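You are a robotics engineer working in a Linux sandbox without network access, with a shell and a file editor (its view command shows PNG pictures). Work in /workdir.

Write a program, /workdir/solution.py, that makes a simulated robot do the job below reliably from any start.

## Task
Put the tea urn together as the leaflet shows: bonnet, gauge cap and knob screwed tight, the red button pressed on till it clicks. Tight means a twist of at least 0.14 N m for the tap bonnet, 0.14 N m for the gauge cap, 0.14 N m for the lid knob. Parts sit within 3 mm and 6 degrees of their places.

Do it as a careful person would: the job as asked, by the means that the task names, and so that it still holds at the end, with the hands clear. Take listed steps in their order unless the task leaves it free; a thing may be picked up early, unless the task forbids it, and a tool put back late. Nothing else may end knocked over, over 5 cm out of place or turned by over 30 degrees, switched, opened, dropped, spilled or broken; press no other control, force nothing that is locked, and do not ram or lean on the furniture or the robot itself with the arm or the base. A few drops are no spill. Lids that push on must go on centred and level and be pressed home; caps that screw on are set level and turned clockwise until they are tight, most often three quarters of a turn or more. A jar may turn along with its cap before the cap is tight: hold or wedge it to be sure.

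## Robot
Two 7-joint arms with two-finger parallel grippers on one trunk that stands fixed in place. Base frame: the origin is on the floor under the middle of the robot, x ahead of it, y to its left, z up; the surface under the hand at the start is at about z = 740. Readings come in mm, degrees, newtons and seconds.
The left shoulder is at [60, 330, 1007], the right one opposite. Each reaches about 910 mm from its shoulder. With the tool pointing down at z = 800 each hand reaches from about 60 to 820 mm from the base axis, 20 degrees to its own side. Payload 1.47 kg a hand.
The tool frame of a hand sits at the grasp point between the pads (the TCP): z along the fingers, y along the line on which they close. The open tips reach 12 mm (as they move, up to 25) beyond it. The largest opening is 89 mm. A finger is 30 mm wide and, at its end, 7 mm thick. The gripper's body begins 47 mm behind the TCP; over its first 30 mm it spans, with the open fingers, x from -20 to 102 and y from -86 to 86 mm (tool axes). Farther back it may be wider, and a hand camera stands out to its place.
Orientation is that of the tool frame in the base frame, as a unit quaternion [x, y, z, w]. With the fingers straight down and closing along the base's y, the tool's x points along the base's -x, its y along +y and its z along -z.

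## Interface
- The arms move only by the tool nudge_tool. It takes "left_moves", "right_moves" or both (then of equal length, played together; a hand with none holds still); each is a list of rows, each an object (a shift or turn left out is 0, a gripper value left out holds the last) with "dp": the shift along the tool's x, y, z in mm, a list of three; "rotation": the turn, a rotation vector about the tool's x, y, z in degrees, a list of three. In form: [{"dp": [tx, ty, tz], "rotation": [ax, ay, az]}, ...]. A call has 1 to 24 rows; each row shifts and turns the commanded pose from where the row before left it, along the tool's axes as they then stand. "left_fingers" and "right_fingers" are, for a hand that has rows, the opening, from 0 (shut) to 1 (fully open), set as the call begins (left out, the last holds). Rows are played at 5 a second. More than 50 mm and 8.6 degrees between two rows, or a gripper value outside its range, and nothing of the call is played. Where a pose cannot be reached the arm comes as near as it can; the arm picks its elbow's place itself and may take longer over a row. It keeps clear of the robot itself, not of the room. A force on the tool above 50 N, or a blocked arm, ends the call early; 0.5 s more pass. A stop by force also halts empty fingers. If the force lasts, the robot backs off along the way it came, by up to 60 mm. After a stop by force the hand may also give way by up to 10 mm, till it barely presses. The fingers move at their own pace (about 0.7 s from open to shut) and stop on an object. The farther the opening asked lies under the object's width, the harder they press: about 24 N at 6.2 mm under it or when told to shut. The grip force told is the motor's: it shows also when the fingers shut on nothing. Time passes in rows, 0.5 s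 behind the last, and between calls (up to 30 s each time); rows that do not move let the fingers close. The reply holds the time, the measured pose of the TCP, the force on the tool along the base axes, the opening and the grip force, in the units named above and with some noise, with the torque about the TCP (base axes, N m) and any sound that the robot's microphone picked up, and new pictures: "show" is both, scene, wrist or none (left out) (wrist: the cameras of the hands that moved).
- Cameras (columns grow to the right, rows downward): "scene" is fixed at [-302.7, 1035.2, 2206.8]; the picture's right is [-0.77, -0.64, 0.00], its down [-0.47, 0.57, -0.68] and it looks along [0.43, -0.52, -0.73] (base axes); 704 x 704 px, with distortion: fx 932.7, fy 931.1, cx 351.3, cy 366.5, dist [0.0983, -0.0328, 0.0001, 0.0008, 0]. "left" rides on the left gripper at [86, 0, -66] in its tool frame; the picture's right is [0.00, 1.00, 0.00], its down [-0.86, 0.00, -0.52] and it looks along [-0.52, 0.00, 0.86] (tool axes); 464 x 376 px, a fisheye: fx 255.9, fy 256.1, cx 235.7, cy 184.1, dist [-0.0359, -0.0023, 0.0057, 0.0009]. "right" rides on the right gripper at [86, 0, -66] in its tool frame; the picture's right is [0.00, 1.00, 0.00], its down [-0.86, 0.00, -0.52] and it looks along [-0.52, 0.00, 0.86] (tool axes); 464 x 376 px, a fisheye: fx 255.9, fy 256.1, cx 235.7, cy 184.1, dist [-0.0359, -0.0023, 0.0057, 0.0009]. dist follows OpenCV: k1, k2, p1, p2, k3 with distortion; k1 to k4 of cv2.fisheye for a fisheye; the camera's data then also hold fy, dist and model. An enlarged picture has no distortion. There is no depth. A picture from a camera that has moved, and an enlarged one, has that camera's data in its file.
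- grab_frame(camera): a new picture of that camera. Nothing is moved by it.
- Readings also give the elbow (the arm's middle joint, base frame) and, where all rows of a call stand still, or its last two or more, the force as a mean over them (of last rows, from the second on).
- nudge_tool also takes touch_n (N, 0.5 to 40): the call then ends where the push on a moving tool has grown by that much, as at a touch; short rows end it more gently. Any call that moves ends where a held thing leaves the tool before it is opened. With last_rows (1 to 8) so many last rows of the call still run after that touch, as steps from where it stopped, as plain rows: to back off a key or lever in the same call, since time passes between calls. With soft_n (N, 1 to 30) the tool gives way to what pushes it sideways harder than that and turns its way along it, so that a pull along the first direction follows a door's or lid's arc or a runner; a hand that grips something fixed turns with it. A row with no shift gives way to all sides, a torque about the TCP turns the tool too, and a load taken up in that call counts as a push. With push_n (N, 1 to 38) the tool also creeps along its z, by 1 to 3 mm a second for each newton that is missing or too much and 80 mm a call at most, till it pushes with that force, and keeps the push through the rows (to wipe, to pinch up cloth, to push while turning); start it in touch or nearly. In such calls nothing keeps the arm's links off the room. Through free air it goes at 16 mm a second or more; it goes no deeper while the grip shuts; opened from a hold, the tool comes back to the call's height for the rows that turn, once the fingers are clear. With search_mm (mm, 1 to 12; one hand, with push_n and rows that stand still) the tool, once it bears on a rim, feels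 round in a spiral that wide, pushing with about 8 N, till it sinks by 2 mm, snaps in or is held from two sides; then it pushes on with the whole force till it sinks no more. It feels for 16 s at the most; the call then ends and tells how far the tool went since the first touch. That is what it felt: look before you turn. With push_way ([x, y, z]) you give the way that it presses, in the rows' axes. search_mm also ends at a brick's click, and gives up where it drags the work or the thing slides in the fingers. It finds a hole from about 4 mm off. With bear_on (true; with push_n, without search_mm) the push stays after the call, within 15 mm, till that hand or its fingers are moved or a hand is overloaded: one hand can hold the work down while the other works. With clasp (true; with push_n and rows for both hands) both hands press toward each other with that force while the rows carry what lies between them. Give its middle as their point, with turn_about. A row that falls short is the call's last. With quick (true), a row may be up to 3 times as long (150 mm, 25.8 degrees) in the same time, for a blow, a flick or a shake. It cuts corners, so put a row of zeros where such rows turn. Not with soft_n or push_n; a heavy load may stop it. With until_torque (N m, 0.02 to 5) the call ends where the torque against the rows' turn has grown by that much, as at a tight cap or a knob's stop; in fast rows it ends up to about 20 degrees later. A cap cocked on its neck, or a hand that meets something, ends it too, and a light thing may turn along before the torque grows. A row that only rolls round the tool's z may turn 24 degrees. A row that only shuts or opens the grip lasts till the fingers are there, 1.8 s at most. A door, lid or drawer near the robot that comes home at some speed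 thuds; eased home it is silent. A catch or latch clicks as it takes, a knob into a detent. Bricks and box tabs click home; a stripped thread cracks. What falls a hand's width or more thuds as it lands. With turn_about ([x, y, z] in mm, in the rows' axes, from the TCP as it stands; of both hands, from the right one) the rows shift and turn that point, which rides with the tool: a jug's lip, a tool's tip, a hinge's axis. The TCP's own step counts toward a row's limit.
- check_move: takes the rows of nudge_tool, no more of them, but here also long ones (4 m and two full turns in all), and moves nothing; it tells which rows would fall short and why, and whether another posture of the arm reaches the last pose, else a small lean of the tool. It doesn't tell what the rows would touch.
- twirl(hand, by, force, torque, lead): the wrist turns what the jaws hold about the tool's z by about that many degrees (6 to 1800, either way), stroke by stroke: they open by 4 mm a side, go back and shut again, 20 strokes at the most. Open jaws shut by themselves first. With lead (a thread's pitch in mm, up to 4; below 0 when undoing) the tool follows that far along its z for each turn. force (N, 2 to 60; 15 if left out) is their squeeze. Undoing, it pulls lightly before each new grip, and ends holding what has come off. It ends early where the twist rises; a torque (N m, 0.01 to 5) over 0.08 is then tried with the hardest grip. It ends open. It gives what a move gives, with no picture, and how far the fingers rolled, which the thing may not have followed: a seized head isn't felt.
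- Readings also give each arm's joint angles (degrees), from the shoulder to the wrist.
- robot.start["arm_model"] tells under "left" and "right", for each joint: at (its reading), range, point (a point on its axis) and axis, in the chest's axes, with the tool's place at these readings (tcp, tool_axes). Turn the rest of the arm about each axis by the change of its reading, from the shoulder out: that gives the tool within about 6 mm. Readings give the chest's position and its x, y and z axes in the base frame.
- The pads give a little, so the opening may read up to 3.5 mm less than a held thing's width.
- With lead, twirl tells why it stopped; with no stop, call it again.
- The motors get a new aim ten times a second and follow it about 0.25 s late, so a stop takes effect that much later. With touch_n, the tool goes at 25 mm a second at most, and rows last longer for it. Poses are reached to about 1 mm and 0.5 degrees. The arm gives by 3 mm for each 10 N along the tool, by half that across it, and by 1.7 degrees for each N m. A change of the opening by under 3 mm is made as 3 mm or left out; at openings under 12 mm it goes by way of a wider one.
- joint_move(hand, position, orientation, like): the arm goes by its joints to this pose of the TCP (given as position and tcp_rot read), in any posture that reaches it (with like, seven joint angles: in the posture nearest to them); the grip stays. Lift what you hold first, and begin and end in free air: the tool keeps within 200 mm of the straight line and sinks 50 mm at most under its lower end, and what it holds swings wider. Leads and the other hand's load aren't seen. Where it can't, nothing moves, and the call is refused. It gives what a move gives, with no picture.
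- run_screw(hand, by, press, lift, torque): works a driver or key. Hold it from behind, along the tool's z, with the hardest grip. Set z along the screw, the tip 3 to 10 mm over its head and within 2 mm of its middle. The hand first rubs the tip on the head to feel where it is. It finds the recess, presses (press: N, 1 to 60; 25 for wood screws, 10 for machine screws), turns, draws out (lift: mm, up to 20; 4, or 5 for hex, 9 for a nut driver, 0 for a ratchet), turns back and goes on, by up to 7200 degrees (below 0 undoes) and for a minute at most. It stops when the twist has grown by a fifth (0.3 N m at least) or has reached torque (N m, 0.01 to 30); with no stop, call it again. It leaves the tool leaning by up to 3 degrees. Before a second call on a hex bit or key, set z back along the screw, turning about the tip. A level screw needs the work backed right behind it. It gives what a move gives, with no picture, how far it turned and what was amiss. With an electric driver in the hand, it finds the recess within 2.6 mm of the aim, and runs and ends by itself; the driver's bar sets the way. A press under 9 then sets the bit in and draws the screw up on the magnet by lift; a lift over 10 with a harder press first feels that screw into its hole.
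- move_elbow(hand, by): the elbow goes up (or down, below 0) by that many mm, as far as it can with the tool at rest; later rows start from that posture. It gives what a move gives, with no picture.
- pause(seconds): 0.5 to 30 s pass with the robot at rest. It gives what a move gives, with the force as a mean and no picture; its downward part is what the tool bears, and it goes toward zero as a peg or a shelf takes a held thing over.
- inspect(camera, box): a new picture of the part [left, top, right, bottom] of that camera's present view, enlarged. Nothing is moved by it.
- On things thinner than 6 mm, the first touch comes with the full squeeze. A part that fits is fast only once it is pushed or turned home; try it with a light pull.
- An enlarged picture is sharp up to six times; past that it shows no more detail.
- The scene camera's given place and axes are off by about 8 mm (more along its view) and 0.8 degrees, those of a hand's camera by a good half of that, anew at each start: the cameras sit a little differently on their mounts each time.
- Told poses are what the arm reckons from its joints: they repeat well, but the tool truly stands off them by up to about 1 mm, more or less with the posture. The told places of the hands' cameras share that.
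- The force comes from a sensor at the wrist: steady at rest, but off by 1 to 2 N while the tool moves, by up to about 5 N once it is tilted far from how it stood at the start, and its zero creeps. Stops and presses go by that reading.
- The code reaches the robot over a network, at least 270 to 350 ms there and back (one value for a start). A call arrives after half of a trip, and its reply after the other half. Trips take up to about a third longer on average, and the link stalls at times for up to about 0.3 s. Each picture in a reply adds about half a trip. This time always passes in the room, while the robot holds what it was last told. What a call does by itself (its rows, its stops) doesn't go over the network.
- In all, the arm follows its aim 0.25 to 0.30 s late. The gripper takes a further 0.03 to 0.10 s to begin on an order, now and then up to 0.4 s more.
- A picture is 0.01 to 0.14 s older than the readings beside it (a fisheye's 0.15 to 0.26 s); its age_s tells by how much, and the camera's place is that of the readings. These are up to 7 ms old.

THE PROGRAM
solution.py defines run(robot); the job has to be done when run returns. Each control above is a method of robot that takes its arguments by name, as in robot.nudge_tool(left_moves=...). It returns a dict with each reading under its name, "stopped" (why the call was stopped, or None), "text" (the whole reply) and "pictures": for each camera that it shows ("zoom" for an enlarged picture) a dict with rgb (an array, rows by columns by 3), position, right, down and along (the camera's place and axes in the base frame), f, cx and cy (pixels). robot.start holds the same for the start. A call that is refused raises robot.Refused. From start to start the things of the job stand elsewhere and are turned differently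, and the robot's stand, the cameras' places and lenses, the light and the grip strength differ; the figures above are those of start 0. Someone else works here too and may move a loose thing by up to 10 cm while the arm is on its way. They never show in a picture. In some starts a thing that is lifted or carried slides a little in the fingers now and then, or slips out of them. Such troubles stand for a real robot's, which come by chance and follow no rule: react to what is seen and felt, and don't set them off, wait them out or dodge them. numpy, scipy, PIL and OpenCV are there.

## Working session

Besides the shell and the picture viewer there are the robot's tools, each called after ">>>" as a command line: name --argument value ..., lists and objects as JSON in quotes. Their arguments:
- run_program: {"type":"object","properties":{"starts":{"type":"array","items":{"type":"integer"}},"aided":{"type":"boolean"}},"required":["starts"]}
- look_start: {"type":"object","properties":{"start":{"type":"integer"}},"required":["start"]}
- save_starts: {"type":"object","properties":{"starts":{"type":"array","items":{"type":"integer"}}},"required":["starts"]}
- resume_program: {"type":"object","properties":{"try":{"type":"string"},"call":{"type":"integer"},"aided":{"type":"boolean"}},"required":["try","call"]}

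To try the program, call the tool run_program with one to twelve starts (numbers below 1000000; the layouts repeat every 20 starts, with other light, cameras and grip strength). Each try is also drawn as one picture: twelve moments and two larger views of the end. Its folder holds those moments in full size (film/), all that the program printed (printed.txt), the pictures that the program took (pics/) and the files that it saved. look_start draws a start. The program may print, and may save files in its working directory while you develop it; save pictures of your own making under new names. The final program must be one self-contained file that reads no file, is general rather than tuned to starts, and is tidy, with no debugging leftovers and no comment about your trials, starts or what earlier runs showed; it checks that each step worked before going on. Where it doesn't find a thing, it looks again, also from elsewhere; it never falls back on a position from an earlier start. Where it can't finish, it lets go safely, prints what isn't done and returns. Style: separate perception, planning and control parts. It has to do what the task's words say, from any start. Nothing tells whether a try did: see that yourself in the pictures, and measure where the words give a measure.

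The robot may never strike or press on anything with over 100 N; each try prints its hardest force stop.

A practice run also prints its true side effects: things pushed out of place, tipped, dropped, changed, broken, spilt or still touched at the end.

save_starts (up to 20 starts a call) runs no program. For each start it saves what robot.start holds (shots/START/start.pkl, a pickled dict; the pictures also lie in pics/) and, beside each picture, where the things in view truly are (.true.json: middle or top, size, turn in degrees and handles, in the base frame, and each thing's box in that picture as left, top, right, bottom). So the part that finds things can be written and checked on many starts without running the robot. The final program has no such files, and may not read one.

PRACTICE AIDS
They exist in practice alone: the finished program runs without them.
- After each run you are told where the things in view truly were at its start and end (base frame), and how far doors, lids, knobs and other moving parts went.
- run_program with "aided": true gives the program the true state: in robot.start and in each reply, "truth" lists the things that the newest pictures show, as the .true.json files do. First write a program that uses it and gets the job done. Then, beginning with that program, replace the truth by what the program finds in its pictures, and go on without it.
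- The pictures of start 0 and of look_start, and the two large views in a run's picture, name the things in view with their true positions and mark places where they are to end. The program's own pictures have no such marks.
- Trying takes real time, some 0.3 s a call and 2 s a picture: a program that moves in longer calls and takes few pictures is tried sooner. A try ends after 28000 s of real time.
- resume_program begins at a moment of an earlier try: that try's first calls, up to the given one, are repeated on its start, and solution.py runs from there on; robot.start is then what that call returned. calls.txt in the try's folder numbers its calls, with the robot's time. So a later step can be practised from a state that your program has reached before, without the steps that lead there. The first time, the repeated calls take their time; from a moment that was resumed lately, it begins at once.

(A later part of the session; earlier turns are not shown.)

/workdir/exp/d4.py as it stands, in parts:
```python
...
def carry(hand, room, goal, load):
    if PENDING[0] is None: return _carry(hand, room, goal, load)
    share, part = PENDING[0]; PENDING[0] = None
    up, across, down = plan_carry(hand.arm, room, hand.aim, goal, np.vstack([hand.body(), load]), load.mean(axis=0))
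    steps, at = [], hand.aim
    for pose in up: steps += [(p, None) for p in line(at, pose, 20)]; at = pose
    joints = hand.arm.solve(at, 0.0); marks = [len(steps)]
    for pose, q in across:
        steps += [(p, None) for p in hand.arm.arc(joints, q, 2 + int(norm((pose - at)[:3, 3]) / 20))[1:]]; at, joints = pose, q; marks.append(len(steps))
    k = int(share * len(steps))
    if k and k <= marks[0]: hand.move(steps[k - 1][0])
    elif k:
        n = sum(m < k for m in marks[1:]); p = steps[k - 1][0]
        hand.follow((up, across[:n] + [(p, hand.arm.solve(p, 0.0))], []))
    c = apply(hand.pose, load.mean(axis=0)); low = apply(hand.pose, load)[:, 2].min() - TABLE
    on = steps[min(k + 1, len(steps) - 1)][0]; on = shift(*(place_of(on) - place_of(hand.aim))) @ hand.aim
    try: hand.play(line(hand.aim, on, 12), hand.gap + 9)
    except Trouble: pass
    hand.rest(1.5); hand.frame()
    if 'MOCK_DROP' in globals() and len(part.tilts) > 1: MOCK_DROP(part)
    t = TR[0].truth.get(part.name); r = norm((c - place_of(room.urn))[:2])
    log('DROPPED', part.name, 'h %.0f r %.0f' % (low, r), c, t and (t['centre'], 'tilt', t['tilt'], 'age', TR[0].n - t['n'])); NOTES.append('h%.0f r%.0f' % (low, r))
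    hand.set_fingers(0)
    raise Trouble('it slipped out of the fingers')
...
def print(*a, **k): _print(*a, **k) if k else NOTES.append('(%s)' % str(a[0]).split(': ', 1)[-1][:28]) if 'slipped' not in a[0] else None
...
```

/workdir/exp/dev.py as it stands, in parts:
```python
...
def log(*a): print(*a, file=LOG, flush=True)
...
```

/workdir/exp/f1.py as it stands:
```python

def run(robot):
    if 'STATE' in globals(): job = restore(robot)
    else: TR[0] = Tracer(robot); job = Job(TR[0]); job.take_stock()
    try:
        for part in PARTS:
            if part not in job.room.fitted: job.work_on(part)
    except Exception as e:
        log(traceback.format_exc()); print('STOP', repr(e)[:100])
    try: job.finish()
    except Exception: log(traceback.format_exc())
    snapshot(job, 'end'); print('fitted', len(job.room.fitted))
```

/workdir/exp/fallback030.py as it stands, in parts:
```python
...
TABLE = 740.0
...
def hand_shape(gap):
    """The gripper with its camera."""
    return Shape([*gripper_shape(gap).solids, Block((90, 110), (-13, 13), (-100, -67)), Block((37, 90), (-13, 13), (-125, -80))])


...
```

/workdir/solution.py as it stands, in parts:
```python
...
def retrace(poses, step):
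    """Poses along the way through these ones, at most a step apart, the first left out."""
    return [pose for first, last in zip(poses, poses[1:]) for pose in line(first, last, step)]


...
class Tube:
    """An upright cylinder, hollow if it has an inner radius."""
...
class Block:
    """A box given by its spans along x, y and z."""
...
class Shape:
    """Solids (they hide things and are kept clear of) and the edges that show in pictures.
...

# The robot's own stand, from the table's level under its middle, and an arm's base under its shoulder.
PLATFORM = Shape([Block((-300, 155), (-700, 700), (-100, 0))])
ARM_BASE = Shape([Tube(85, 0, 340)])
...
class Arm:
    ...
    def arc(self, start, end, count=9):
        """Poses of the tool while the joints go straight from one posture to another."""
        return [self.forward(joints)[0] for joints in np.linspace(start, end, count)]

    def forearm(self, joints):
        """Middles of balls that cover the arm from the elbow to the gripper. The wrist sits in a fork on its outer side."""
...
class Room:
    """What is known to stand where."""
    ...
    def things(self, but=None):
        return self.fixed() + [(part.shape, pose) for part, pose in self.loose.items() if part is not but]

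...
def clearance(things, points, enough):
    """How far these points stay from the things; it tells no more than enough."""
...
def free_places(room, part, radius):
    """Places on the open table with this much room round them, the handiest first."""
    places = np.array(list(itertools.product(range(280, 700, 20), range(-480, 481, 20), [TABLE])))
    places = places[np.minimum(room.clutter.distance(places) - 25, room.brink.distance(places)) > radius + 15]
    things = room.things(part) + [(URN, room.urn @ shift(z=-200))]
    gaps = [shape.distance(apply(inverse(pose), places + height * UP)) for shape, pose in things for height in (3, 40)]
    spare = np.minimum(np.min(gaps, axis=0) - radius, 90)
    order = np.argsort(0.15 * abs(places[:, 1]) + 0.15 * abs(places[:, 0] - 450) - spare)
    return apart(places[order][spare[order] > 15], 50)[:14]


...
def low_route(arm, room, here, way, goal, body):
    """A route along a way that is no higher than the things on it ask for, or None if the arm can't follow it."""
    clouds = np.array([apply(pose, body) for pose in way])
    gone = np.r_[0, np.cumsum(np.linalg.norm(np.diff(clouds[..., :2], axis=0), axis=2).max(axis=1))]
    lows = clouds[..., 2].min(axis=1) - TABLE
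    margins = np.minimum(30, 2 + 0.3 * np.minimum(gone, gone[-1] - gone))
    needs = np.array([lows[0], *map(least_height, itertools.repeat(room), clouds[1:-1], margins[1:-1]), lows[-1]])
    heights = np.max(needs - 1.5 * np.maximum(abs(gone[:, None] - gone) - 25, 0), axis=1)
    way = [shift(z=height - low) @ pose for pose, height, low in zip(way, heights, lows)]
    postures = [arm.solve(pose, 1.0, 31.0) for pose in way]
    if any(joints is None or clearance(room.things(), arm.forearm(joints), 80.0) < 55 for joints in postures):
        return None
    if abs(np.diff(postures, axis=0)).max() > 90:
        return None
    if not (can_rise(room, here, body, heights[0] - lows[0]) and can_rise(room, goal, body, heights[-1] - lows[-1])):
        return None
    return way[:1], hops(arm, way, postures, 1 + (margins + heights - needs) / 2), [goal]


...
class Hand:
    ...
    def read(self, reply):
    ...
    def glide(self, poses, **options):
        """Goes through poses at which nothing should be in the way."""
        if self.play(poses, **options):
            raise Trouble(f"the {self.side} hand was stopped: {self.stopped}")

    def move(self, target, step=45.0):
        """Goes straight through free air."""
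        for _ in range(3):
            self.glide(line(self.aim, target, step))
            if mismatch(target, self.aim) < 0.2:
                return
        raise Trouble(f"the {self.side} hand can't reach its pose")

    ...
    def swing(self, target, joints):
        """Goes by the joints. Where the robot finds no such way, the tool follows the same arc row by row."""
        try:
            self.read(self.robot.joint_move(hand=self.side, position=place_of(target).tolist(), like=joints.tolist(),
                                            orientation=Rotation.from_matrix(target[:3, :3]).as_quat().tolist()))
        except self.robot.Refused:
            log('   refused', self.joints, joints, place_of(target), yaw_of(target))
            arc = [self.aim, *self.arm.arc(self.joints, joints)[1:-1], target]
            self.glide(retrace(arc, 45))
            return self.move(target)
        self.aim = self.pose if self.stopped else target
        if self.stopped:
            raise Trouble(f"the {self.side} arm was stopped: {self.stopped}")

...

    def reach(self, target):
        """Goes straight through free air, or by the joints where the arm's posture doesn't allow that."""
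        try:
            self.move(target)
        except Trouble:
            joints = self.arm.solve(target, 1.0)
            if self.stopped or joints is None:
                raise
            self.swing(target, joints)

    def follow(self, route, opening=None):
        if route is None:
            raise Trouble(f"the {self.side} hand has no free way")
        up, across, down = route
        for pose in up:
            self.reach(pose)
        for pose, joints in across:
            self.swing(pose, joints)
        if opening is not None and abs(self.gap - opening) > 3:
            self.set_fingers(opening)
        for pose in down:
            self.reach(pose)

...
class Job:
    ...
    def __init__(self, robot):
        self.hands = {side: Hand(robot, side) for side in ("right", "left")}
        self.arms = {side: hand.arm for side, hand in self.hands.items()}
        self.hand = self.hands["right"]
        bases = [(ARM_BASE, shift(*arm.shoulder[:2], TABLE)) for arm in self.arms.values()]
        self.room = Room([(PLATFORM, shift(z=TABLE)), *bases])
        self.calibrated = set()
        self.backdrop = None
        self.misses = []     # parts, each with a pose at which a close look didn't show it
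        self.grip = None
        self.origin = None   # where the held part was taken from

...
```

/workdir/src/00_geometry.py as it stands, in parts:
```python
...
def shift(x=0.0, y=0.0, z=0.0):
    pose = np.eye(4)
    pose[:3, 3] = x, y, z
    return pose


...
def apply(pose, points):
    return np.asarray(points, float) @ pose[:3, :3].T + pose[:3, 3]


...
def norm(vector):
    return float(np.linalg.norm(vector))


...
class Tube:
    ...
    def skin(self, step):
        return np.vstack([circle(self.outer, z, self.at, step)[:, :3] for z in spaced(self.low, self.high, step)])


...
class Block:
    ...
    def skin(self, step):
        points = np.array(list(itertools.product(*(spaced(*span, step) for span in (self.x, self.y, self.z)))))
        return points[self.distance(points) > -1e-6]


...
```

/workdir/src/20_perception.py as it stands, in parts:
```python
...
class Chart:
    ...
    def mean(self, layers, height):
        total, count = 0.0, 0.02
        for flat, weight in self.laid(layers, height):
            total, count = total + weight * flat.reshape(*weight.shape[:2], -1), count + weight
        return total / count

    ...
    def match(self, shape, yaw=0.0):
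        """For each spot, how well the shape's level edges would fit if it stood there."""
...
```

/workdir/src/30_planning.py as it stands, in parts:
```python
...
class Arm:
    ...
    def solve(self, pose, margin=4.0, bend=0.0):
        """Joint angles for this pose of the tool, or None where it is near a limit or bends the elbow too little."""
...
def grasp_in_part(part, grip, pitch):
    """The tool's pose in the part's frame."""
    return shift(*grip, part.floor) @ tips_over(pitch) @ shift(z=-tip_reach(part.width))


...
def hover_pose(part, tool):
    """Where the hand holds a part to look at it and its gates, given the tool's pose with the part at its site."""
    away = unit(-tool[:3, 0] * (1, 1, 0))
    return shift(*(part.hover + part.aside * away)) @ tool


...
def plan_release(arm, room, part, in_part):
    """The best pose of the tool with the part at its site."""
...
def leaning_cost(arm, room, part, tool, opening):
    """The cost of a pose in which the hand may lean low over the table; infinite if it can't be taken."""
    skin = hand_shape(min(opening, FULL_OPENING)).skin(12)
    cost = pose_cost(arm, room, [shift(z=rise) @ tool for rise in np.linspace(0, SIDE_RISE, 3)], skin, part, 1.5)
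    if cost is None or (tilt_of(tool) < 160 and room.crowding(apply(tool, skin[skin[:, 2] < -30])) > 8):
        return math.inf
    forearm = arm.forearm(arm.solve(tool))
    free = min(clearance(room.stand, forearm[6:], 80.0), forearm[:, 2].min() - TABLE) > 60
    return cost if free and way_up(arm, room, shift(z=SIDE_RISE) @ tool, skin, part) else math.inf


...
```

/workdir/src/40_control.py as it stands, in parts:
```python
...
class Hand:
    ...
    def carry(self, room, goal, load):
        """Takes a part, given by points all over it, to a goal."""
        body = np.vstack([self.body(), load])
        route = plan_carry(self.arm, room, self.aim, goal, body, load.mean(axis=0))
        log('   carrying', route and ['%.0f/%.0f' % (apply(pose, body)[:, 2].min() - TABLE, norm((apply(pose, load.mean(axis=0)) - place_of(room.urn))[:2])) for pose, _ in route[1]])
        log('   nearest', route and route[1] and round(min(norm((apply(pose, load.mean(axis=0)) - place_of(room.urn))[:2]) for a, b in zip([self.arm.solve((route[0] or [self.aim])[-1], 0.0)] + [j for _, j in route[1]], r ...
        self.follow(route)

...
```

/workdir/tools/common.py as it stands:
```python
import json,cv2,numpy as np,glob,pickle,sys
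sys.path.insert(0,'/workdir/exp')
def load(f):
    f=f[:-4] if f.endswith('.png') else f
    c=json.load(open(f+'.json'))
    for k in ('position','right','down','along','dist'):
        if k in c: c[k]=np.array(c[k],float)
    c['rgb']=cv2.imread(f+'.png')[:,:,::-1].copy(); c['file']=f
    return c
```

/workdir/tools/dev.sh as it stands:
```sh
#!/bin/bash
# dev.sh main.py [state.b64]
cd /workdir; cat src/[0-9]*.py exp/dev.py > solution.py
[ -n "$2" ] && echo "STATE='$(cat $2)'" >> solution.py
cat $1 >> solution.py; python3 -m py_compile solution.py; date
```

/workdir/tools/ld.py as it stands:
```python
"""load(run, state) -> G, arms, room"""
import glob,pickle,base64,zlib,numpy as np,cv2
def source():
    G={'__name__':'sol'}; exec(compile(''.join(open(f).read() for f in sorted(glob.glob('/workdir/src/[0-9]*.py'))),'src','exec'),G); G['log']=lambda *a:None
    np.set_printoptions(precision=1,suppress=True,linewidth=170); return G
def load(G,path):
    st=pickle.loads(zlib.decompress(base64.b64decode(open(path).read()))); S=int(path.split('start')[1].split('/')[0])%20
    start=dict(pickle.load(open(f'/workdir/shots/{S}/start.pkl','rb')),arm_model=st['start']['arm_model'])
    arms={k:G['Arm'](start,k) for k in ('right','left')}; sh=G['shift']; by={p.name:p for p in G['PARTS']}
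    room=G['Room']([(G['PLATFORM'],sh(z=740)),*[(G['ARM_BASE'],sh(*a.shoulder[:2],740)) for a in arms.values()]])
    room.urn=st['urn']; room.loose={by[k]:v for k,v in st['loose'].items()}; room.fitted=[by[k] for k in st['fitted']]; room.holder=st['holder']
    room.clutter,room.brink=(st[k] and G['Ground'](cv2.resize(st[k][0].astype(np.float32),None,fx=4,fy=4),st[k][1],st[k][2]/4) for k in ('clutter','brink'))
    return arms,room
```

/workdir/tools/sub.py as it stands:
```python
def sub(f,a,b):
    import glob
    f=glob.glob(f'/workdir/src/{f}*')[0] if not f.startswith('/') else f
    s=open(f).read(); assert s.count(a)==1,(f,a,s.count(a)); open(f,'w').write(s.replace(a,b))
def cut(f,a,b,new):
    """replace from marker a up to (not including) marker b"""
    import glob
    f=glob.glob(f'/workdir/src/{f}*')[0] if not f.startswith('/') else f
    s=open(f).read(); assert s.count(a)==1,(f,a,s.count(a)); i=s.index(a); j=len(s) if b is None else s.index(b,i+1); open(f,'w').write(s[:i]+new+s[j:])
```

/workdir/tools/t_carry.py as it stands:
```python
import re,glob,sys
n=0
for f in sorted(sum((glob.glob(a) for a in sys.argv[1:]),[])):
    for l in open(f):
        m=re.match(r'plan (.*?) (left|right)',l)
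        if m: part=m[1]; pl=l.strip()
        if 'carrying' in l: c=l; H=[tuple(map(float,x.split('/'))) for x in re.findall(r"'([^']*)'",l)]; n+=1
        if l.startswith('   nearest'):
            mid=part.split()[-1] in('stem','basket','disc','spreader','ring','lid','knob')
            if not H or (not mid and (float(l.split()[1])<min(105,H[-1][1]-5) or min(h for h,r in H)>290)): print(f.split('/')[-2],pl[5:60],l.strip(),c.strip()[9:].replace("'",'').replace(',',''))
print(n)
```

```bash
cd /workdir && bash tools/dev.sh exp/f1.py >/dev/null && cp solution.py /tmp/before.py && cat tools/mockall.sh && python3 - <<'E'
exec(open('tools/sub.py').read())
sub('30','clearance(room.things(), arm.forearm(joints), 80.0) < 55 for','clearance(room.things(), arm.forearm(joints), 80.0) < 62 for')
sub('30','''    order = np.argsort(0.15 * abs(places[:, 1]) + 0.15 * abs(places[:, 0] - 450) - spare)''','''    behind = np.maximum(places[:, 0] - room.urn[0, 3] - 40, 0)
    order = np.argsort(0.15 * abs(places[:, 1]) + 0.15 * abs(places[:, 0] - 450) + 0.4 * behind - spare)''')
sub('10','''# The robot's own stand, from the table's level under its middle, and an arm's base under its shoulder.
PLATFORM = Shape([Block((-300, 155), (-700, 700), (-100, 0))])''','''# The robot's own stand and trunk, from the table's level under its middle, and an arm's base under its shoulder.
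STAND = Shape([Block((-300, 155), (-700, 700), (-100, 0)), Tube(140, 0, 800)])''')
sub('50','Room([(PLATFORM, shift','Room([(STAND, shift')
sub('40','''            arc = [self.aim, *self.arm.arc(self.joints, joints)[1:-1], target]
            self.glide(retrace(arc, 45))''','''            arc = (self.arm.loaded_arc if self.squeeze > 8 else self.arm.arc)(self.joints, joints, 9)
            self.glide(retrace([self.aim, *arc[1:-1], target], 45))''')
sub('40','''    def reach(self, target):
        """Goes straight through free air, or by the joints where the arm's posture doesn't allow that."""''','''    def withdraw(self, target):
        """Goes straight to a pose in freer air, or by the joints where the arm's posture doesn't allow that."""''')
sub('40','''        for pose in up:
            self.reach(pose)''','''        for pose in up:
            self.withdraw(pose)''')
sub('40','''        for pose in down:
            self.reach(pose)''','''        for pose in down:
            self.move(pose)''')
E
sed -i "s/G\['PLATFORM'\]/G['STAND']/" tools/ld.py; grep -n "PLATFORM" -r src tools exp/dev.py exp/d4.py | head; python3 tools/t_carry.py '/tmp/mock*/log.txt' | tail -5; mkdir -p /tmp/oldlogs; for d in /tmp/mock[0-9]*; do cp $d/log.txt /tmp/oldlogs/$(basename $d).txt; done; ls /tmp/oldlogs | wc -l; grep -c DROPPED /tmp/oldlogs/* | head -30 | tr '\n' ' '
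```

```text
cd /workdir; python3 tools/mock.py 0 1 2 3 4 5 6 7 8 9 > /tmp/o1 2>&1 & python3 tools/mock.py 10 11 12 13 14 15 16 17 18 19 > /tmp/o2 2>&1; wait; cat /tmp/o1 /tmp/o2 | grep -v "^fitted 15" | uniq -c | cut -c1-200
tools/t_resc.py:8:    room=Room([(PLATFORM,shift(z=TABLE))]+[(ARM_BASE,shift(*a.shoulder[:2],TABLE)) for a in arms.values()],st['urn'],st['holder'],{BY[k]:v for k,v in st['loose'].items()})
tools/t_right.py:8:    room=Room([(PLATFORM,shift(z=TABLE))]+[(ARM_BASE,shift(*a.shoulder[:2],TABLE)) for a in arms.values()],st['urn'],st['holder'],{BY[k]:v for k,v in st['loose'].items()})
tools/t_tube.py:6:    room=Room([(PLATFORM,shift(z=TABLE))]+[(ARM_BASE,shift(*a.shoulder[:2],TABLE)) for a in arms.values()],st['urn'],st['holder'],{BY[k]:v for k,v in st['loose'].items()},[BY[k] for k in st['fitted']])
tools/plantest.py:4:    arms={k:Arm(st,k) for k in ('left','right')}; room=Room([(PLATFORM,shift(z=740))]+[(ARM_BASE,shift(*a.shoulder[:2],740)) for a in arms.values()],shift(*(np.array(T['tea urn']['centre'][:2])+[50,18]),740))
mock18 gauge cap left pitch 12 -> 12 yaw 149 -> 140 risk 3 cos nearest 110 [296/112 296/110]
mock19 gauge cap right pitch 0 -> 0 yaw -166 -> -160 risk 2 co nearest 110 [296/134 296/122 296/110]
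mock3 gauge cap right pitch 0 -> 0 yaw -176 -> -160 risk 2 co nearest 110 [299/140 299/126 299/110]
mock7 gauge cap right pitch 12 -> 12 yaw -174 -> -160 risk 3  nearest 110 [296/118 296/110]
330
20
/tmp/oldlogs/mock0.txt:0 /tmp/oldlogs/mock1.txt:0 /tmp/oldlogs/mock10.txt:0 /tmp/oldlogs/mock11.txt:0 /tmp/oldlogs/mock12.txt:0 /tmp/oldlogs/mock13.txt:0 /tmp/oldlogs/mock14.txt:0 /tmp/oldlogs/mock15.txt:0 /tmp/oldlogs/mock16.txt:0 /tmp/oldlogs/mock17.txt:0 /tmp/oldlogs/mock18.txt:0 /tmp/oldlogs/mock19.txt:0 /tmp/oldlogs/mock2.txt:0 /tmp/oldlogs/mock3.txt:11 /tmp/oldlogs/mock4.txt:0 /tmp/oldlogs/mock5.txt:0 /tmp/oldlogs/mock6.txt:0 /tmp/oldlogs/mock7.txt:0 /tmp/oldlogs/mock8.txt:13 /tmp/oldlogs/mock9.txt:0 
```

```bash
cd /workdir && sed -i 's/PLATFORM/STAND/' tools/t_resc.py tools/t_right.py tools/t_tube.py tools/plantest.py; bash tools/dev.sh exp/f1.py && timeout 560 bash tools/mockall.sh; python3 tools/t_carry.py '/tmp/mock*/log.txt' | cut -c1-190 | tail -50; for s in $(seq 0 19); do diff <(grep "^plan" /tmp/oldlogs/mock$s.txt) <(grep "^plan" /tmp/mock$s/log.txt) | grep "^[<>]" | head -4 | cut -c1-110; done | head -40
```

```text
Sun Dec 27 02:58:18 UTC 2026
mock0 drip pan left pitch 32 -> 32 yaw 22 -> 0 risk 12 cost 3 nearest 88 [61/355 80/317 217/211 295/135 295/124 197/202]
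mock1 drip pan left pitch 32 -> 32 yaw -85 -> 0 risk 6 cost 2 nearest 135 [295/310 295/200 295/202]
mock1 gauge tube right pitch 24 -> 24 yaw -27 -> 80 risk 9 co nearest 96 [295/96]
mock10 drip pan left pitch 20 -> 20 yaw -138 -> 72 risk 3 cost nearest 129 [295/170]
mock13 gauge cap right pitch 0 -> 0 yaw -162 -> -160 risk 8 co nearest 110 [296/121 296/110]
mock15 gauge cap right pitch 12 -> 12 yaw 106 -> -160 risk 6 c nearest 107 [296/110]
mock18 gauge cap left pitch 12 -> 12 yaw 149 -> 140 risk 3 cos nearest 110 [296/112 296/110]
mock19 gauge cap right pitch 0 -> 0 yaw -166 -> -160 risk 2 co nearest 110 [296/134 296/122 296/110]
mock3 gauge cap right pitch 0 -> 0 yaw -176 -> -160 risk 2 co nearest 110 [296/140 296/126 296/110]
mock8 drip pan left pitch 20 -> 20 yaw 1 -> 91 risk 9 cost 32 nearest 128 [295/207 295/137]
309
< plan pump stem right pitch 0 -> 0 yaw -173 -> -160 risk 2 cost 4 tilt 0 final
< plan leaf basket left pitch 0 -> 0 yaw 161 -> -160 risk 2 cost 8 tilt 0 final
< plan leaf basket left pitch 0 -> 0 yaw 161 -> -160 risk 2 cost 8 tilt 0 final
< plan white filter disc left pitch 0 -> 0 yaw 166 -> 165 risk 2 cost 4 tilt 0 ('to', array([380., 200., 740.]
< plan drip pan left pitch 32 -> 32 yaw -4 -> 0 risk 20 cost 40 tilt 0 final
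< plan drip grid left pitch 28 -> 28 yaw -141 -> 0 risk 3 cost 22 tilt 0 final
< plan tap plunger left pitch 10 -> 10 yaw 140 -> 25 risk 3 cost 12 tilt 0 final
< plan tap spring right pitch 10 -> 10 yaw -43 -> -25 risk 5 cost 14 tilt 0 final
< plan drip pan left pitch 32 -> 32 yaw 73 -> 0 risk 8 cost 29 tilt 0 final
< plan drip grid left pitch 28 -> 28 yaw 153 -> 0 risk 4 cost 23 tilt 0 final
< plan tap plunger left pitch 10 -> 10 yaw 30 -> 25 risk 6 cost 14 tilt 0 final
< plan tap spring right pitch 10 -> 10 yaw -153 -> -25 risk 3 cost 12 tilt 0 final
< plan drip pan left pitch 32 -> 32 yaw -65 -> 0 risk 7 cost 27 tilt 0 final
< plan drip grid left pitch 28 -> 28 yaw -176 -> 0 risk 2 cost 20 tilt 0 final
< plan tap plunger left pitch 10 -> 10 yaw 171 -> 25 risk 2 cost 10 tilt 0 final
< plan tap spring right pitch 18 -> 18 yaw 175 -> -25 risk 6 cost 17 tilt 0 final
< plan drip pan left pitch 32 -> 32 yaw -108 -> 0 risk 4 cost 24 tilt 0 final
< plan drip grid left pitch 28 -> 28 yaw 85 -> 0 risk 5 cost 23 tilt 0 final
< plan tap plunger left pitch 10 -> 10 yaw 126 -> 25 risk 3 cost 11 tilt 0 final
< plan tap spring right pitch 18 -> 18 yaw -120 -> -25 risk 5 cost 16 tilt 0 final
< plan tap plunger left pitch 10 -> 10 yaw 151 -> 25 risk 5 cost 13 tilt 0 final
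< plan tap plunger left pitch 10 -> 10 yaw 151 -> 25 risk 5 cost 13 tilt 0 final
< plan tap spring left pitch 10 -> 10 yaw 140 -> 25 risk 3 cost 12 tilt 0 final
< plan tap bonnet right pitch 10 -> 10 yaw -162 -> -10 risk 3 cost 16 tilt 0 final
< plan drip pan left pitch 32 -> 32 yaw -138 -> 0 risk 8 cost 71 tilt 0 final
< plan drip grid left pitch 28 -> 28 yaw 179 -> 0 risk 3 cost 64 tilt 0 final
< plan tap plunger left pitch 10 -> 10 yaw -157 -> 25 risk 2 cost 10 tilt 0 final
< plan tap spring left pitch 10 -> 10 yaw 153 -> 25 risk 3 cost 12 tilt 0 final
< plan drip pan left pitch 0 -> 0 yaw -34 -> -180 risk 6 cost 9 tilt 0 ('to', array([320., 120., 740.]), 0)
< plan drip pan left pitch 32 -> 32 yaw -180 -> 0 risk 4 cost 24 tilt 0 final
< plan drip grid left pitch 28 -> 28 yaw -74 -> 0 risk 7 cost 25 tilt 0 final
< plan tap plunger right pitch 10 -> 10 yaw 178 -> -25 risk 3 cost 11 tilt 0 final
< plan drip pan left pitch 32 -> 32 yaw 130 -> 0 risk 4 cost 24 tilt 0 final
< plan drip grid left pitch 28 -> 28 yaw 85 -> 0 risk 9 cost 27 tilt 0 final
< plan tap plunger left pitch 10 -> 10 yaw 141 -> 25 risk 4 cost 13 tilt 0 final
< plan tap spring right pitch 10 -> 10 yaw -168 -> -25 risk 7 cost 15 tilt 0 final
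< plan drip pan left pitch 32 -> 32 yaw 32 -> 0 risk 12 cost 32 tilt 0 final
< plan drip grid left pitch 28 -> 28 yaw -91 -> 0 risk 4 cost 22 tilt 0 final
< plan tap plunger left pitch 10 -> 10 yaw 126 -> 25 risk 3 cost 11 tilt 0 final
< plan tap spring right pitch 10 -> 10 yaw -166 -> -25 risk 3 cost 12 tilt 0 final
```

```bash
cd /workdir; pgrep -af mock.py | head; echo ---; head -20 /tmp/o1 | cut -c1-200; echo ---; head -20 /tmp/o2 | cut -c1-200; echo ---; ls -la --time-style=full-iso /tmp/mock*/log.txt | awk '{print $5,$7,$9}' | head -24; diff -r src_old11 src | head -80
```

```text
---
fitted 15
mock 0 done 1125 s, 592 calls, cpu 30
UNREACHABLE right [ 467.1 -322.7 1130. ] None
fitted 15
mock 1 done 1093 s, 611 calls, cpu 31
fitted 15
mock 2 done 1033 s, 553 calls, cpu 18
fitted 15
mock 3 done 1134 s, 611 calls, cpu 24
UNREACHABLE right [ 412.37 -339.3  1130.  ] None
STOP Impasse('the drip pan could not be fitted')
fitted 0
mock 4 done 630 s, 327 calls, cpu 83
STOP Impasse('the drip pan could not be fitted')
fitted 0
mock 5 done 700 s, 355 calls, cpu 153
STOP Impasse('the drip pan could not be fitted')
fitted 0
mock 6 done 629 s, 327 calls, cpu 86
STOP Impasse('the drip pan could not be fitted')
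---
STOP Impasse('the drip pan could not be fitted')
fitted 0
mock 10 done 658 s, 344 calls, cpu 153
STOP Impasse('the drip pan could not be fitted')
fitted 0
mock 11 done 642 s, 330 calls, cpu 87
STOP Impasse('the drip pan could not be fitted')
fitted 0
mock 12 done 630 s, 327 calls, cpu 74
fitted 15
mock 13 done 1109 s, 584 calls, cpu 27
fitted 15
mock 14 done 1159 s, 634 calls, cpu 27
fitted 15
mock 15 done 1154 s, 629 calls, cpu 31
STOP Impasse('the drip pan could not be fitted')
fitted 0
mock 16 done 629 s, 327 calls, cpu 95
---
83362 02:58:49.794115400 /tmp/mock0/log.txt
85381 02:59:21.646116743 /tmp/mock1/log.txt
49694 03:00:53.514120618 /tmp/mock10/log.txt
46547 03:02:21.770124340 /tmp/mock11/log.txt
46124 03:03:36.598127497 /tmp/mock12/log.txt
82145 03:04:03.618128636 /tmp/mock13/log.txt
90080 03:04:30.962129790 /tmp/mock14/log.txt
87880 03:05:02.126131104 /tmp/mock15/log.txt
47395 03:06:37.938135145 /tmp/mock16/log.txt
36786 03:07:34.486137530 /tmp/mock17/log.txt
67763 01:47:43.733935464 /tmp/mock18/log.txt
64746 01:48:05.561936385 /tmp/mock19/log.txt
78632 02:59:39.542117498 /tmp/mock2/log.txt
86498 03:00:03.320073190 /tmp/mock3/log.txt
45874 03:01:26.982122030 /tmp/mock4/log.txt
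51932 03:04:00.966128524 /tmp/mock5/log.txt
46700 03:05:28.030132197 /tmp/mock6/log.txt
46717 03:06:34.242134989 /tmp/mock7/log.txt
44385 03:07:35.242137562 /tmp/mock8/log.txt
67058 01:47:57.013936024 /tmp/mock9/log.txt
diff -r src_old11/00_geometry.py src/00_geometry.py
35a36,41
> def turn_towards(first, second, share=1.0):
>     """This share of the shortest turn from one direction to another."""
>     axis = np.cross(first, second)
>     return turn(*(share * math.degrees(math.atan2(norm(axis), first @ second)) * unit(axis)))
> 
> 
diff -r src_old11/10_models.py src/10_models.py
235,236c235,236
< # The robot's own stand, from the table's level under its middle, and an arm's base under its shoulder.
< PLATFORM = Shape([Block((-300, 155), (-700, 700), (-100, 0))])
---
> # The robot's own stand and trunk, from the table's level under its middle, and an arm's base under its shoulder.
> STAND = Shape([Block((-300, 155), (-700, 700), (-100, 0)), Tube(140, 0, 800)])
diff -r src_old11/30_planning.py src/30_planning.py
60a61,67
>     def loaded_arc(self, start, end, count):
>         """The same with a load in the hand: the robot then keeps its tilt, or changes it in the shortest way."""
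>         poses = self.arc(start, end, count)
>         first, last = poses[0][2, :3], poses[-1][2, :3]
>         ups = [apply(turn_towards(first, last, share), first) for share in np.linspace(0, 1, count)]
>         return [about(place_of(pose), turn_towards(pose[:3, :3] @ up, UP)) @ pose for pose, up in zip(poses, ups)]
> 
265c272,273
<     order = np.argsort(0.15 * abs(places[:, 1]) + 0.15 * abs(places[:, 0] - 450) - spare)
---
>     behind = np.maximum(places[:, 0] - room.urn[0, 3] - 40, 0)
>     order = np.argsort(0.15 * abs(places[:, 1]) + 0.15 * abs(places[:, 0] - 450) + 0.4 * behind - spare)
493,494c501
<     lean = turn(*np.degrees(np.cross(UP, unit(fulcrum - point))))
<     return about(point, lean) @ pose
---
>     return about(point, turn_towards(UP, fulcrum - point)) @ pose
607c614
<     if any(joints is None or clearance(room.things(), arm.forearm(joints), 80.0) < 55 for joints in postures):
---
>     if any(joints is None or clearance(room.things(), arm.forearm(joints), 80.0) < 62 for joints in postures):
621c628
<     direct, fine = (arm.arc(start, end, 3 + int(mismatch(here, goal) / step)) for step in (15, 10))
---
>     direct, fine = (arm.loaded_arc(start, end, 3 + int(mismatch(here, goal) / step)) for step in (15, 10))
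diff -r src_old11/40_control.py src/40_control.py
132,133c132,133
<             arc = [self.aim, *self.arm.arc(self.joints, joints)[1:-1], target]
<             self.glide(retrace(arc, 45))
---
>             arc = (self.arm.loaded_arc if self.squeeze > 8 else self.arm.arc)(self.joints, joints, 9)
>             self.glide(retrace([self.aim, *arc[1:-1], target], 45))
172,173c172,173
<     def reach(self, target):
<         """Goes straight through free air, or by the joints where the arm's posture doesn't allow that."""
---
>     def withdraw(self, target):
>         """Goes straight to a pose in freer air, or by the joints where the arm's posture doesn't allow that."""
187c187
<             self.reach(pose)
---
>             self.withdraw(pose)
193c193
<             self.reach(pose)
---
>             self.move(pose)
diff -r src_old11/50_job.py src/50_job.py
26c26
<         self.room = Room([(PLATFORM, shift(z=TABLE)), *bases])
---
>         self.room = Room([(STAND, shift(z=TABLE)), *bases])
```

```bash
cd /workdir && grep "TROUBLE\|^plan" /tmp/mock4/log.txt | head -4 | cut -c1-160; python3 - <<'E'
exec(open('tools/sub.py').read())
sub('10','''# The robot's own stand and trunk, from the table's level under its middle, and an arm's base under its shoulder.
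STAND = Shape([Block((-300, 155), (-700, 700), (-100, 0)), Tube(140, 0, 800)])''','''# The robot's own stand, from the table's level under its middle, and an arm's base under its shoulder.
PLATFORM = Shape([Block((-300, 155), (-700, 700), (-100, 0))])''')
sub('50','Room([(STAND, shift','Room([(PLATFORM, shift')
E
sed -i 's/STAND/PLATFORM/' tools/t_resc.py tools/t_right.py tools/t_tube.py tools/plantest.py tools/ld.py
cat > /tmp/a6.py <<'E'
import sys; sys.path.insert(0,'/workdir/tools')
from ld import *
G=source(); globals().update({k:v for k,v in G.items() if k!='__name__'})
arms,room=load(G,'/workdir/runs/031_start24/state_070_surveyed.b64')
for part in DRIP_PAN,DRIP_GRID:
  for x in 460,500,560:
    room.urn[0,3]=x; ip=grasp_in_part(part,part.grips[0],part.pitches[0]); c,T=plan_release(arms['left'],room,part,ip)
    T=shift(*part.entry)@hover_pose(part,T); H=apply(T,hand_shape(60).skin(12)); F=arms['left'].forearm(arms['left'].solve(T))[6:]
    print(part.name,x,'hand r',np.hypot(*H[:,:2].T).min().round(),'forearm r',np.hypot(*F[:,:2].T).min().round(),F[np.hypot(*F[:,:2].T).argmin()])
E
python3 /tmp/a6.py
```

```text
plan drip pan left pitch 0 -> 0 yaw -94 -> 176 risk 3 cost 15 tilt 0 ('to', array([460., 300., 740.]), 0)
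plan drip pan left pitch 0 -> 0 yaw 86 -> 176 risk 3 cost 12 tilt 0 ('to', array([460., 300., 740.]), 0)
plan drip pan left pitch 0 -> 0 yaw 176 -> 176 risk 2 cost 11 tilt 0 ('to', array([460., 300., 740.]), 0)
plan drip pan left pitch 0 -> 0 yaw 176 -> 176 risk 2 cost 11 tilt 0 ('to', array([460., 300., 740.]), 0)
drip pan 460 hand r 82.0 forearm r 77.0 [  76.7    0.1 1070.4]
drip pan 500 hand r 122.0 forearm r 117.0 [ 116.7    0.1 1070.4]
drip pan 560 hand r 182.0 forearm r 177.0 [ 176.7    0.2 1070.4]
drip grid 460 hand r 81.0 forearm r 91.0 [  90.6    0.3 1093.2]
drip grid 500 hand r 121.0 forearm r 131.0 [ 130.9    0.1 1093.1]
drip grid 560 hand r 181.0 forearm r 191.0 [ 190.9    0.1 1093.1]
```

```bash
cd /workdir && python3 - <<'E'
exec(open('tools/sub.py').read())
sub('30','''    free = min(clearance(room.stand, forearm[6:], 80.0), forearm[:, 2].min() - TABLE) > 60
''','''    from_other_shoulder = np.linalg.norm(forearm[:, :2] - arm.shoulder[:2] * (1, -1), axis=1).min()
    free = min(clearance(room.stand, forearm[6:], 80.0), forearm[:, 2].min() - TABLE) > 60 and from_other_shoulder > 240
''')
E
bash tools/dev.sh exp/f1.py && timeout 450 bash tools/mockall.sh; python3 tools/t_carry.py '/tmp/mock*/log.txt' | cut -c1-190 | tail -40; echo; for s in $(seq 0 19); do [ $s != 3 -a $s != 8 ] && diff <(grep "^plan" /tmp/oldlogs/mock$s.txt) <(grep "^plan" /tmp/mock$s/log.txt) | grep "^[<>]" | head -4 | cut -c1-130; done | head -30
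```

```text
      1 mock 0 done 1125 s, 592 calls, cpu 28
      1 UNREACHABLE right [ 467.1 -322.7 1130. ] None
      1 mock 1 done 1093 s, 611 calls, cpu 29
      1 mock 2 done 1033 s, 553 calls, cpu 19
      1 mock 3 done 1134 s, 611 calls, cpu 26
      1 UNREACHABLE right [ 412.37 -339.3  1130.  ] None
      1 mock 4 done 1057 s, 548 calls, cpu 17
      1 mock 5 done 1089 s, 559 calls, cpu 17
      1 mock 6 done 1102 s, 577 calls, cpu 18
      1 mock 7 done 1029 s, 541 calls, cpu 17
      1 mock 8 done 991 s, 526 calls, cpu 20
      1 mock 9 done 1131 s, 597 calls, cpu 19
      1 mock 10 done 1101 s, 574 calls, cpu 18
      1 mock 11 done 1132 s, 594 calls, cpu 18
      1 mock 12 done 1009 s, 536 calls, cpu 16
      1 mock 13 done 1109 s, 584 calls, cpu 28
      1 mock 14 done 1159 s, 634 calls, cpu 31
      1 mock 15 done 1154 s, 629 calls, cpu 30
      1 mock 16 done 1009 s, 541 calls, cpu 18
      1 mock 17 done 1063 s, 567 calls, cpu 19
      1 mock 18 done 1162 s, 592 calls, cpu 18
      1 mock 19 done 1053 s, 562 calls, cpu 17
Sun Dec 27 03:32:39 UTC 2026
mock0 drip pan left pitch 32 -> 32 yaw 22 -> 0 risk 12 cost 3 nearest 88 [61/355 80/317 217/211 295/135 295/124 197/202]
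mock1 drip pan left pitch 32 -> 32 yaw -85 -> 0 risk 6 cost 2 nearest 135 [295/310 295/200 295/202]
mock1 gauge tube right pitch 24 -> 24 yaw -27 -> 80 risk 9 co nearest 96 [295/96]
mock11 gauge cap right pitch 0 -> 0 yaw -168 -> -160 risk 2 co nearest 110 [296/117 296/110]
mock12 gauge cap right pitch 0 -> 0 yaw -166 -> -160 risk 2 co nearest 110 [296/111 296/110]
mock13 gauge cap right pitch 0 -> 0 yaw -162 -> -160 risk 8 co nearest 110 [296/121 296/110]
mock15 gauge cap right pitch 12 -> 12 yaw 106 -> -160 risk 6 c nearest 107 [296/110]
mock18 gauge cap left pitch 12 -> 12 yaw 149 -> 140 risk 3 cos nearest 110 [296/112 296/110]
mock19 gauge cap right pitch 0 -> 0 yaw -166 -> -160 risk 2 co nearest 110 [296/134 296/122 296/110]
mock3 gauge cap right pitch 0 -> 0 yaw -176 -> -160 risk 2 co nearest 110 [296/140 296/126 296/110]
mock7 gauge cap right pitch 12 -> 12 yaw -174 -> -160 risk 3  nearest 110 [296/118 296/110]
mock9 drip pan left pitch 24 -> 24 yaw 4 -> -30 risk 8 cost 2 nearest 172 [295/204 295/318]
306

< plan drip pan left pitch 24 -> 24 yaw 4 -> 0 risk 8 cost 26 tilt 0 ('to', array([560., 480., 740.]), 0)
< plan drip pan left pitch 32 -> 32 yaw 0 -> 0 risk 17 cost 38 tilt 0 final
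> plan drip pan left pitch 24 -> 24 yaw 4 -> -30 risk 8 cost 23 tilt 0 ('to', array([ 480., -360.,  740.]), 0)
> plan drip pan right pitch 32 -> 32 yaw -30 -> 0 risk 11 cost 32 tilt 0 final
< plan drip grid left pitch 0 -> 0 yaw 152 -> 0 risk 8 cost 20 tilt 0 ('to', array([ 660., -100.,  740.]), 0)
< plan drip grid right pitch 28 -> 28 yaw 0 -> 0 risk 7 cost 25 tilt 0 final
> plan drip grid left pitch 0 -> 0 yaw 152 -> -180 risk 8 cost 13 tilt 0 ('to', array([560., -80., 740.]), 0)
> plan drip grid right pitch 28 -> 28 yaw -180 -> 0 risk 7 cost 24 tilt 0 final
```

```bash
cd /workdir && python3 - <<'E'
exec(open('tools/sub.py').read())
sub('30','''    behind = np.maximum(places[:, 0] - room.urn[0, 3] - 40, 0)
    order = np.argsort(0.15 * abs(places[:, 1]) + 0.15 * abs(places[:, 0] - 450) + 0.4 * behind - spare)''','''    behind_urn = (places[:, 0] > room.urn[0, 3] + 60) & (abs(places[:, 1] - room.urn[1, 3]) < 200)
    order = np.argsort(0.15 * abs(places[:, 1]) + 0.15 * abs(places[:, 0] - 450) + 60 * behind_urn - spare)''')
import re,collections,numpy as np
for tag,pat in ('old','/tmp/oldlogs/mock%d.txt'),('new','/tmp/mock%d/log.txt'):
    D=collections.defaultdict(list)
    for s in range(20):
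        if s in(3,8): continue
        for l in open(pat%s):
            m=re.match(r'plan (.*?) (left|right)',l)
            if m: part=m[1].split()[-1]
            if 'carrying' in l: H=[float(x.split('/')[0]) for x in re.findall(r"'([^']*)'",l)]; D[part].append((max(H or [0]),len(H)))
    print(tag,{k:(int(np.mean([a for a,b in v])),round(np.mean([b for a,b in v]),1)) for k,v in D.items()})
E
bash tools/dev.sh exp/f1.py; timeout 200 python3 tools/mock.py 9 10 13 | grep done; grep -h "^plan.*'to'" /tmp/mock{9,10,13}/log.txt | cut -c1-140
```

```text
old {'pan': (213, np.float64(7.5)), 'grid': (192, np.float64(6.2)), 'plunger': (201, np.float64(4.4)), 'spring': (218, np.float64(6.9)), 'bonnet': (216, np.float64(4.7)), 'button': (204, np.float64(7.1)), 'tube': (275, np.float64(3.1)), 'cap': (296, np.float64(3.4)), 'stem': (283, np.float64(3.6)), 'basket': (305, np.float64(3.1)), 'disc': (278, np.float64(3.2)), 'spreader': (290, np.float64(2.9)), 'ring': (310, np.float64(6.4)), 'lid': (301, np.float64(2.4)), 'knob': (306, np.float64(3.7))}
new {'pan': (255, np.float64(7.0)), 'grid': (212, np.float64(6.9)), 'plunger': (202, np.float64(4.7)), 'spring': (224, np.float64(7.1)), 'bonnet': (217, np.float64(4.5)), 'button': (209, np.float64(7.1)), 'tube': (276, np.float64(2.9)), 'cap': (296, np.float64(3.4)), 'stem': (284, np.float64(3.5)), 'basket': (305, np.float64(3.1)), 'disc': (278, np.float64(3.1)), 'spreader': (290, np.float64(2.9)), 'ring': (310, np.float64(6.4)), 'lid': (301, np.float64(2.4)), 'knob': (306, np.float64(3.6))}
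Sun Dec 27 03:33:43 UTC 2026
mock 9 done 1119 s, 583 calls, cpu 16
mock 10 done 1101 s, 574 calls, cpu 17
mock 13 done 1109 s, 584 calls, cpu 26
plan drip pan left pitch 24 -> 24 yaw 4 -> 0 risk 8 cost 26 tilt 0 ('to', array([560., 480., 740.]), 0)
plan drip grid left pitch 0 -> 0 yaw 102 -> -180 risk 3 cost 6 tilt 0 ('to', array([360., 120., 740.]), 0)
```

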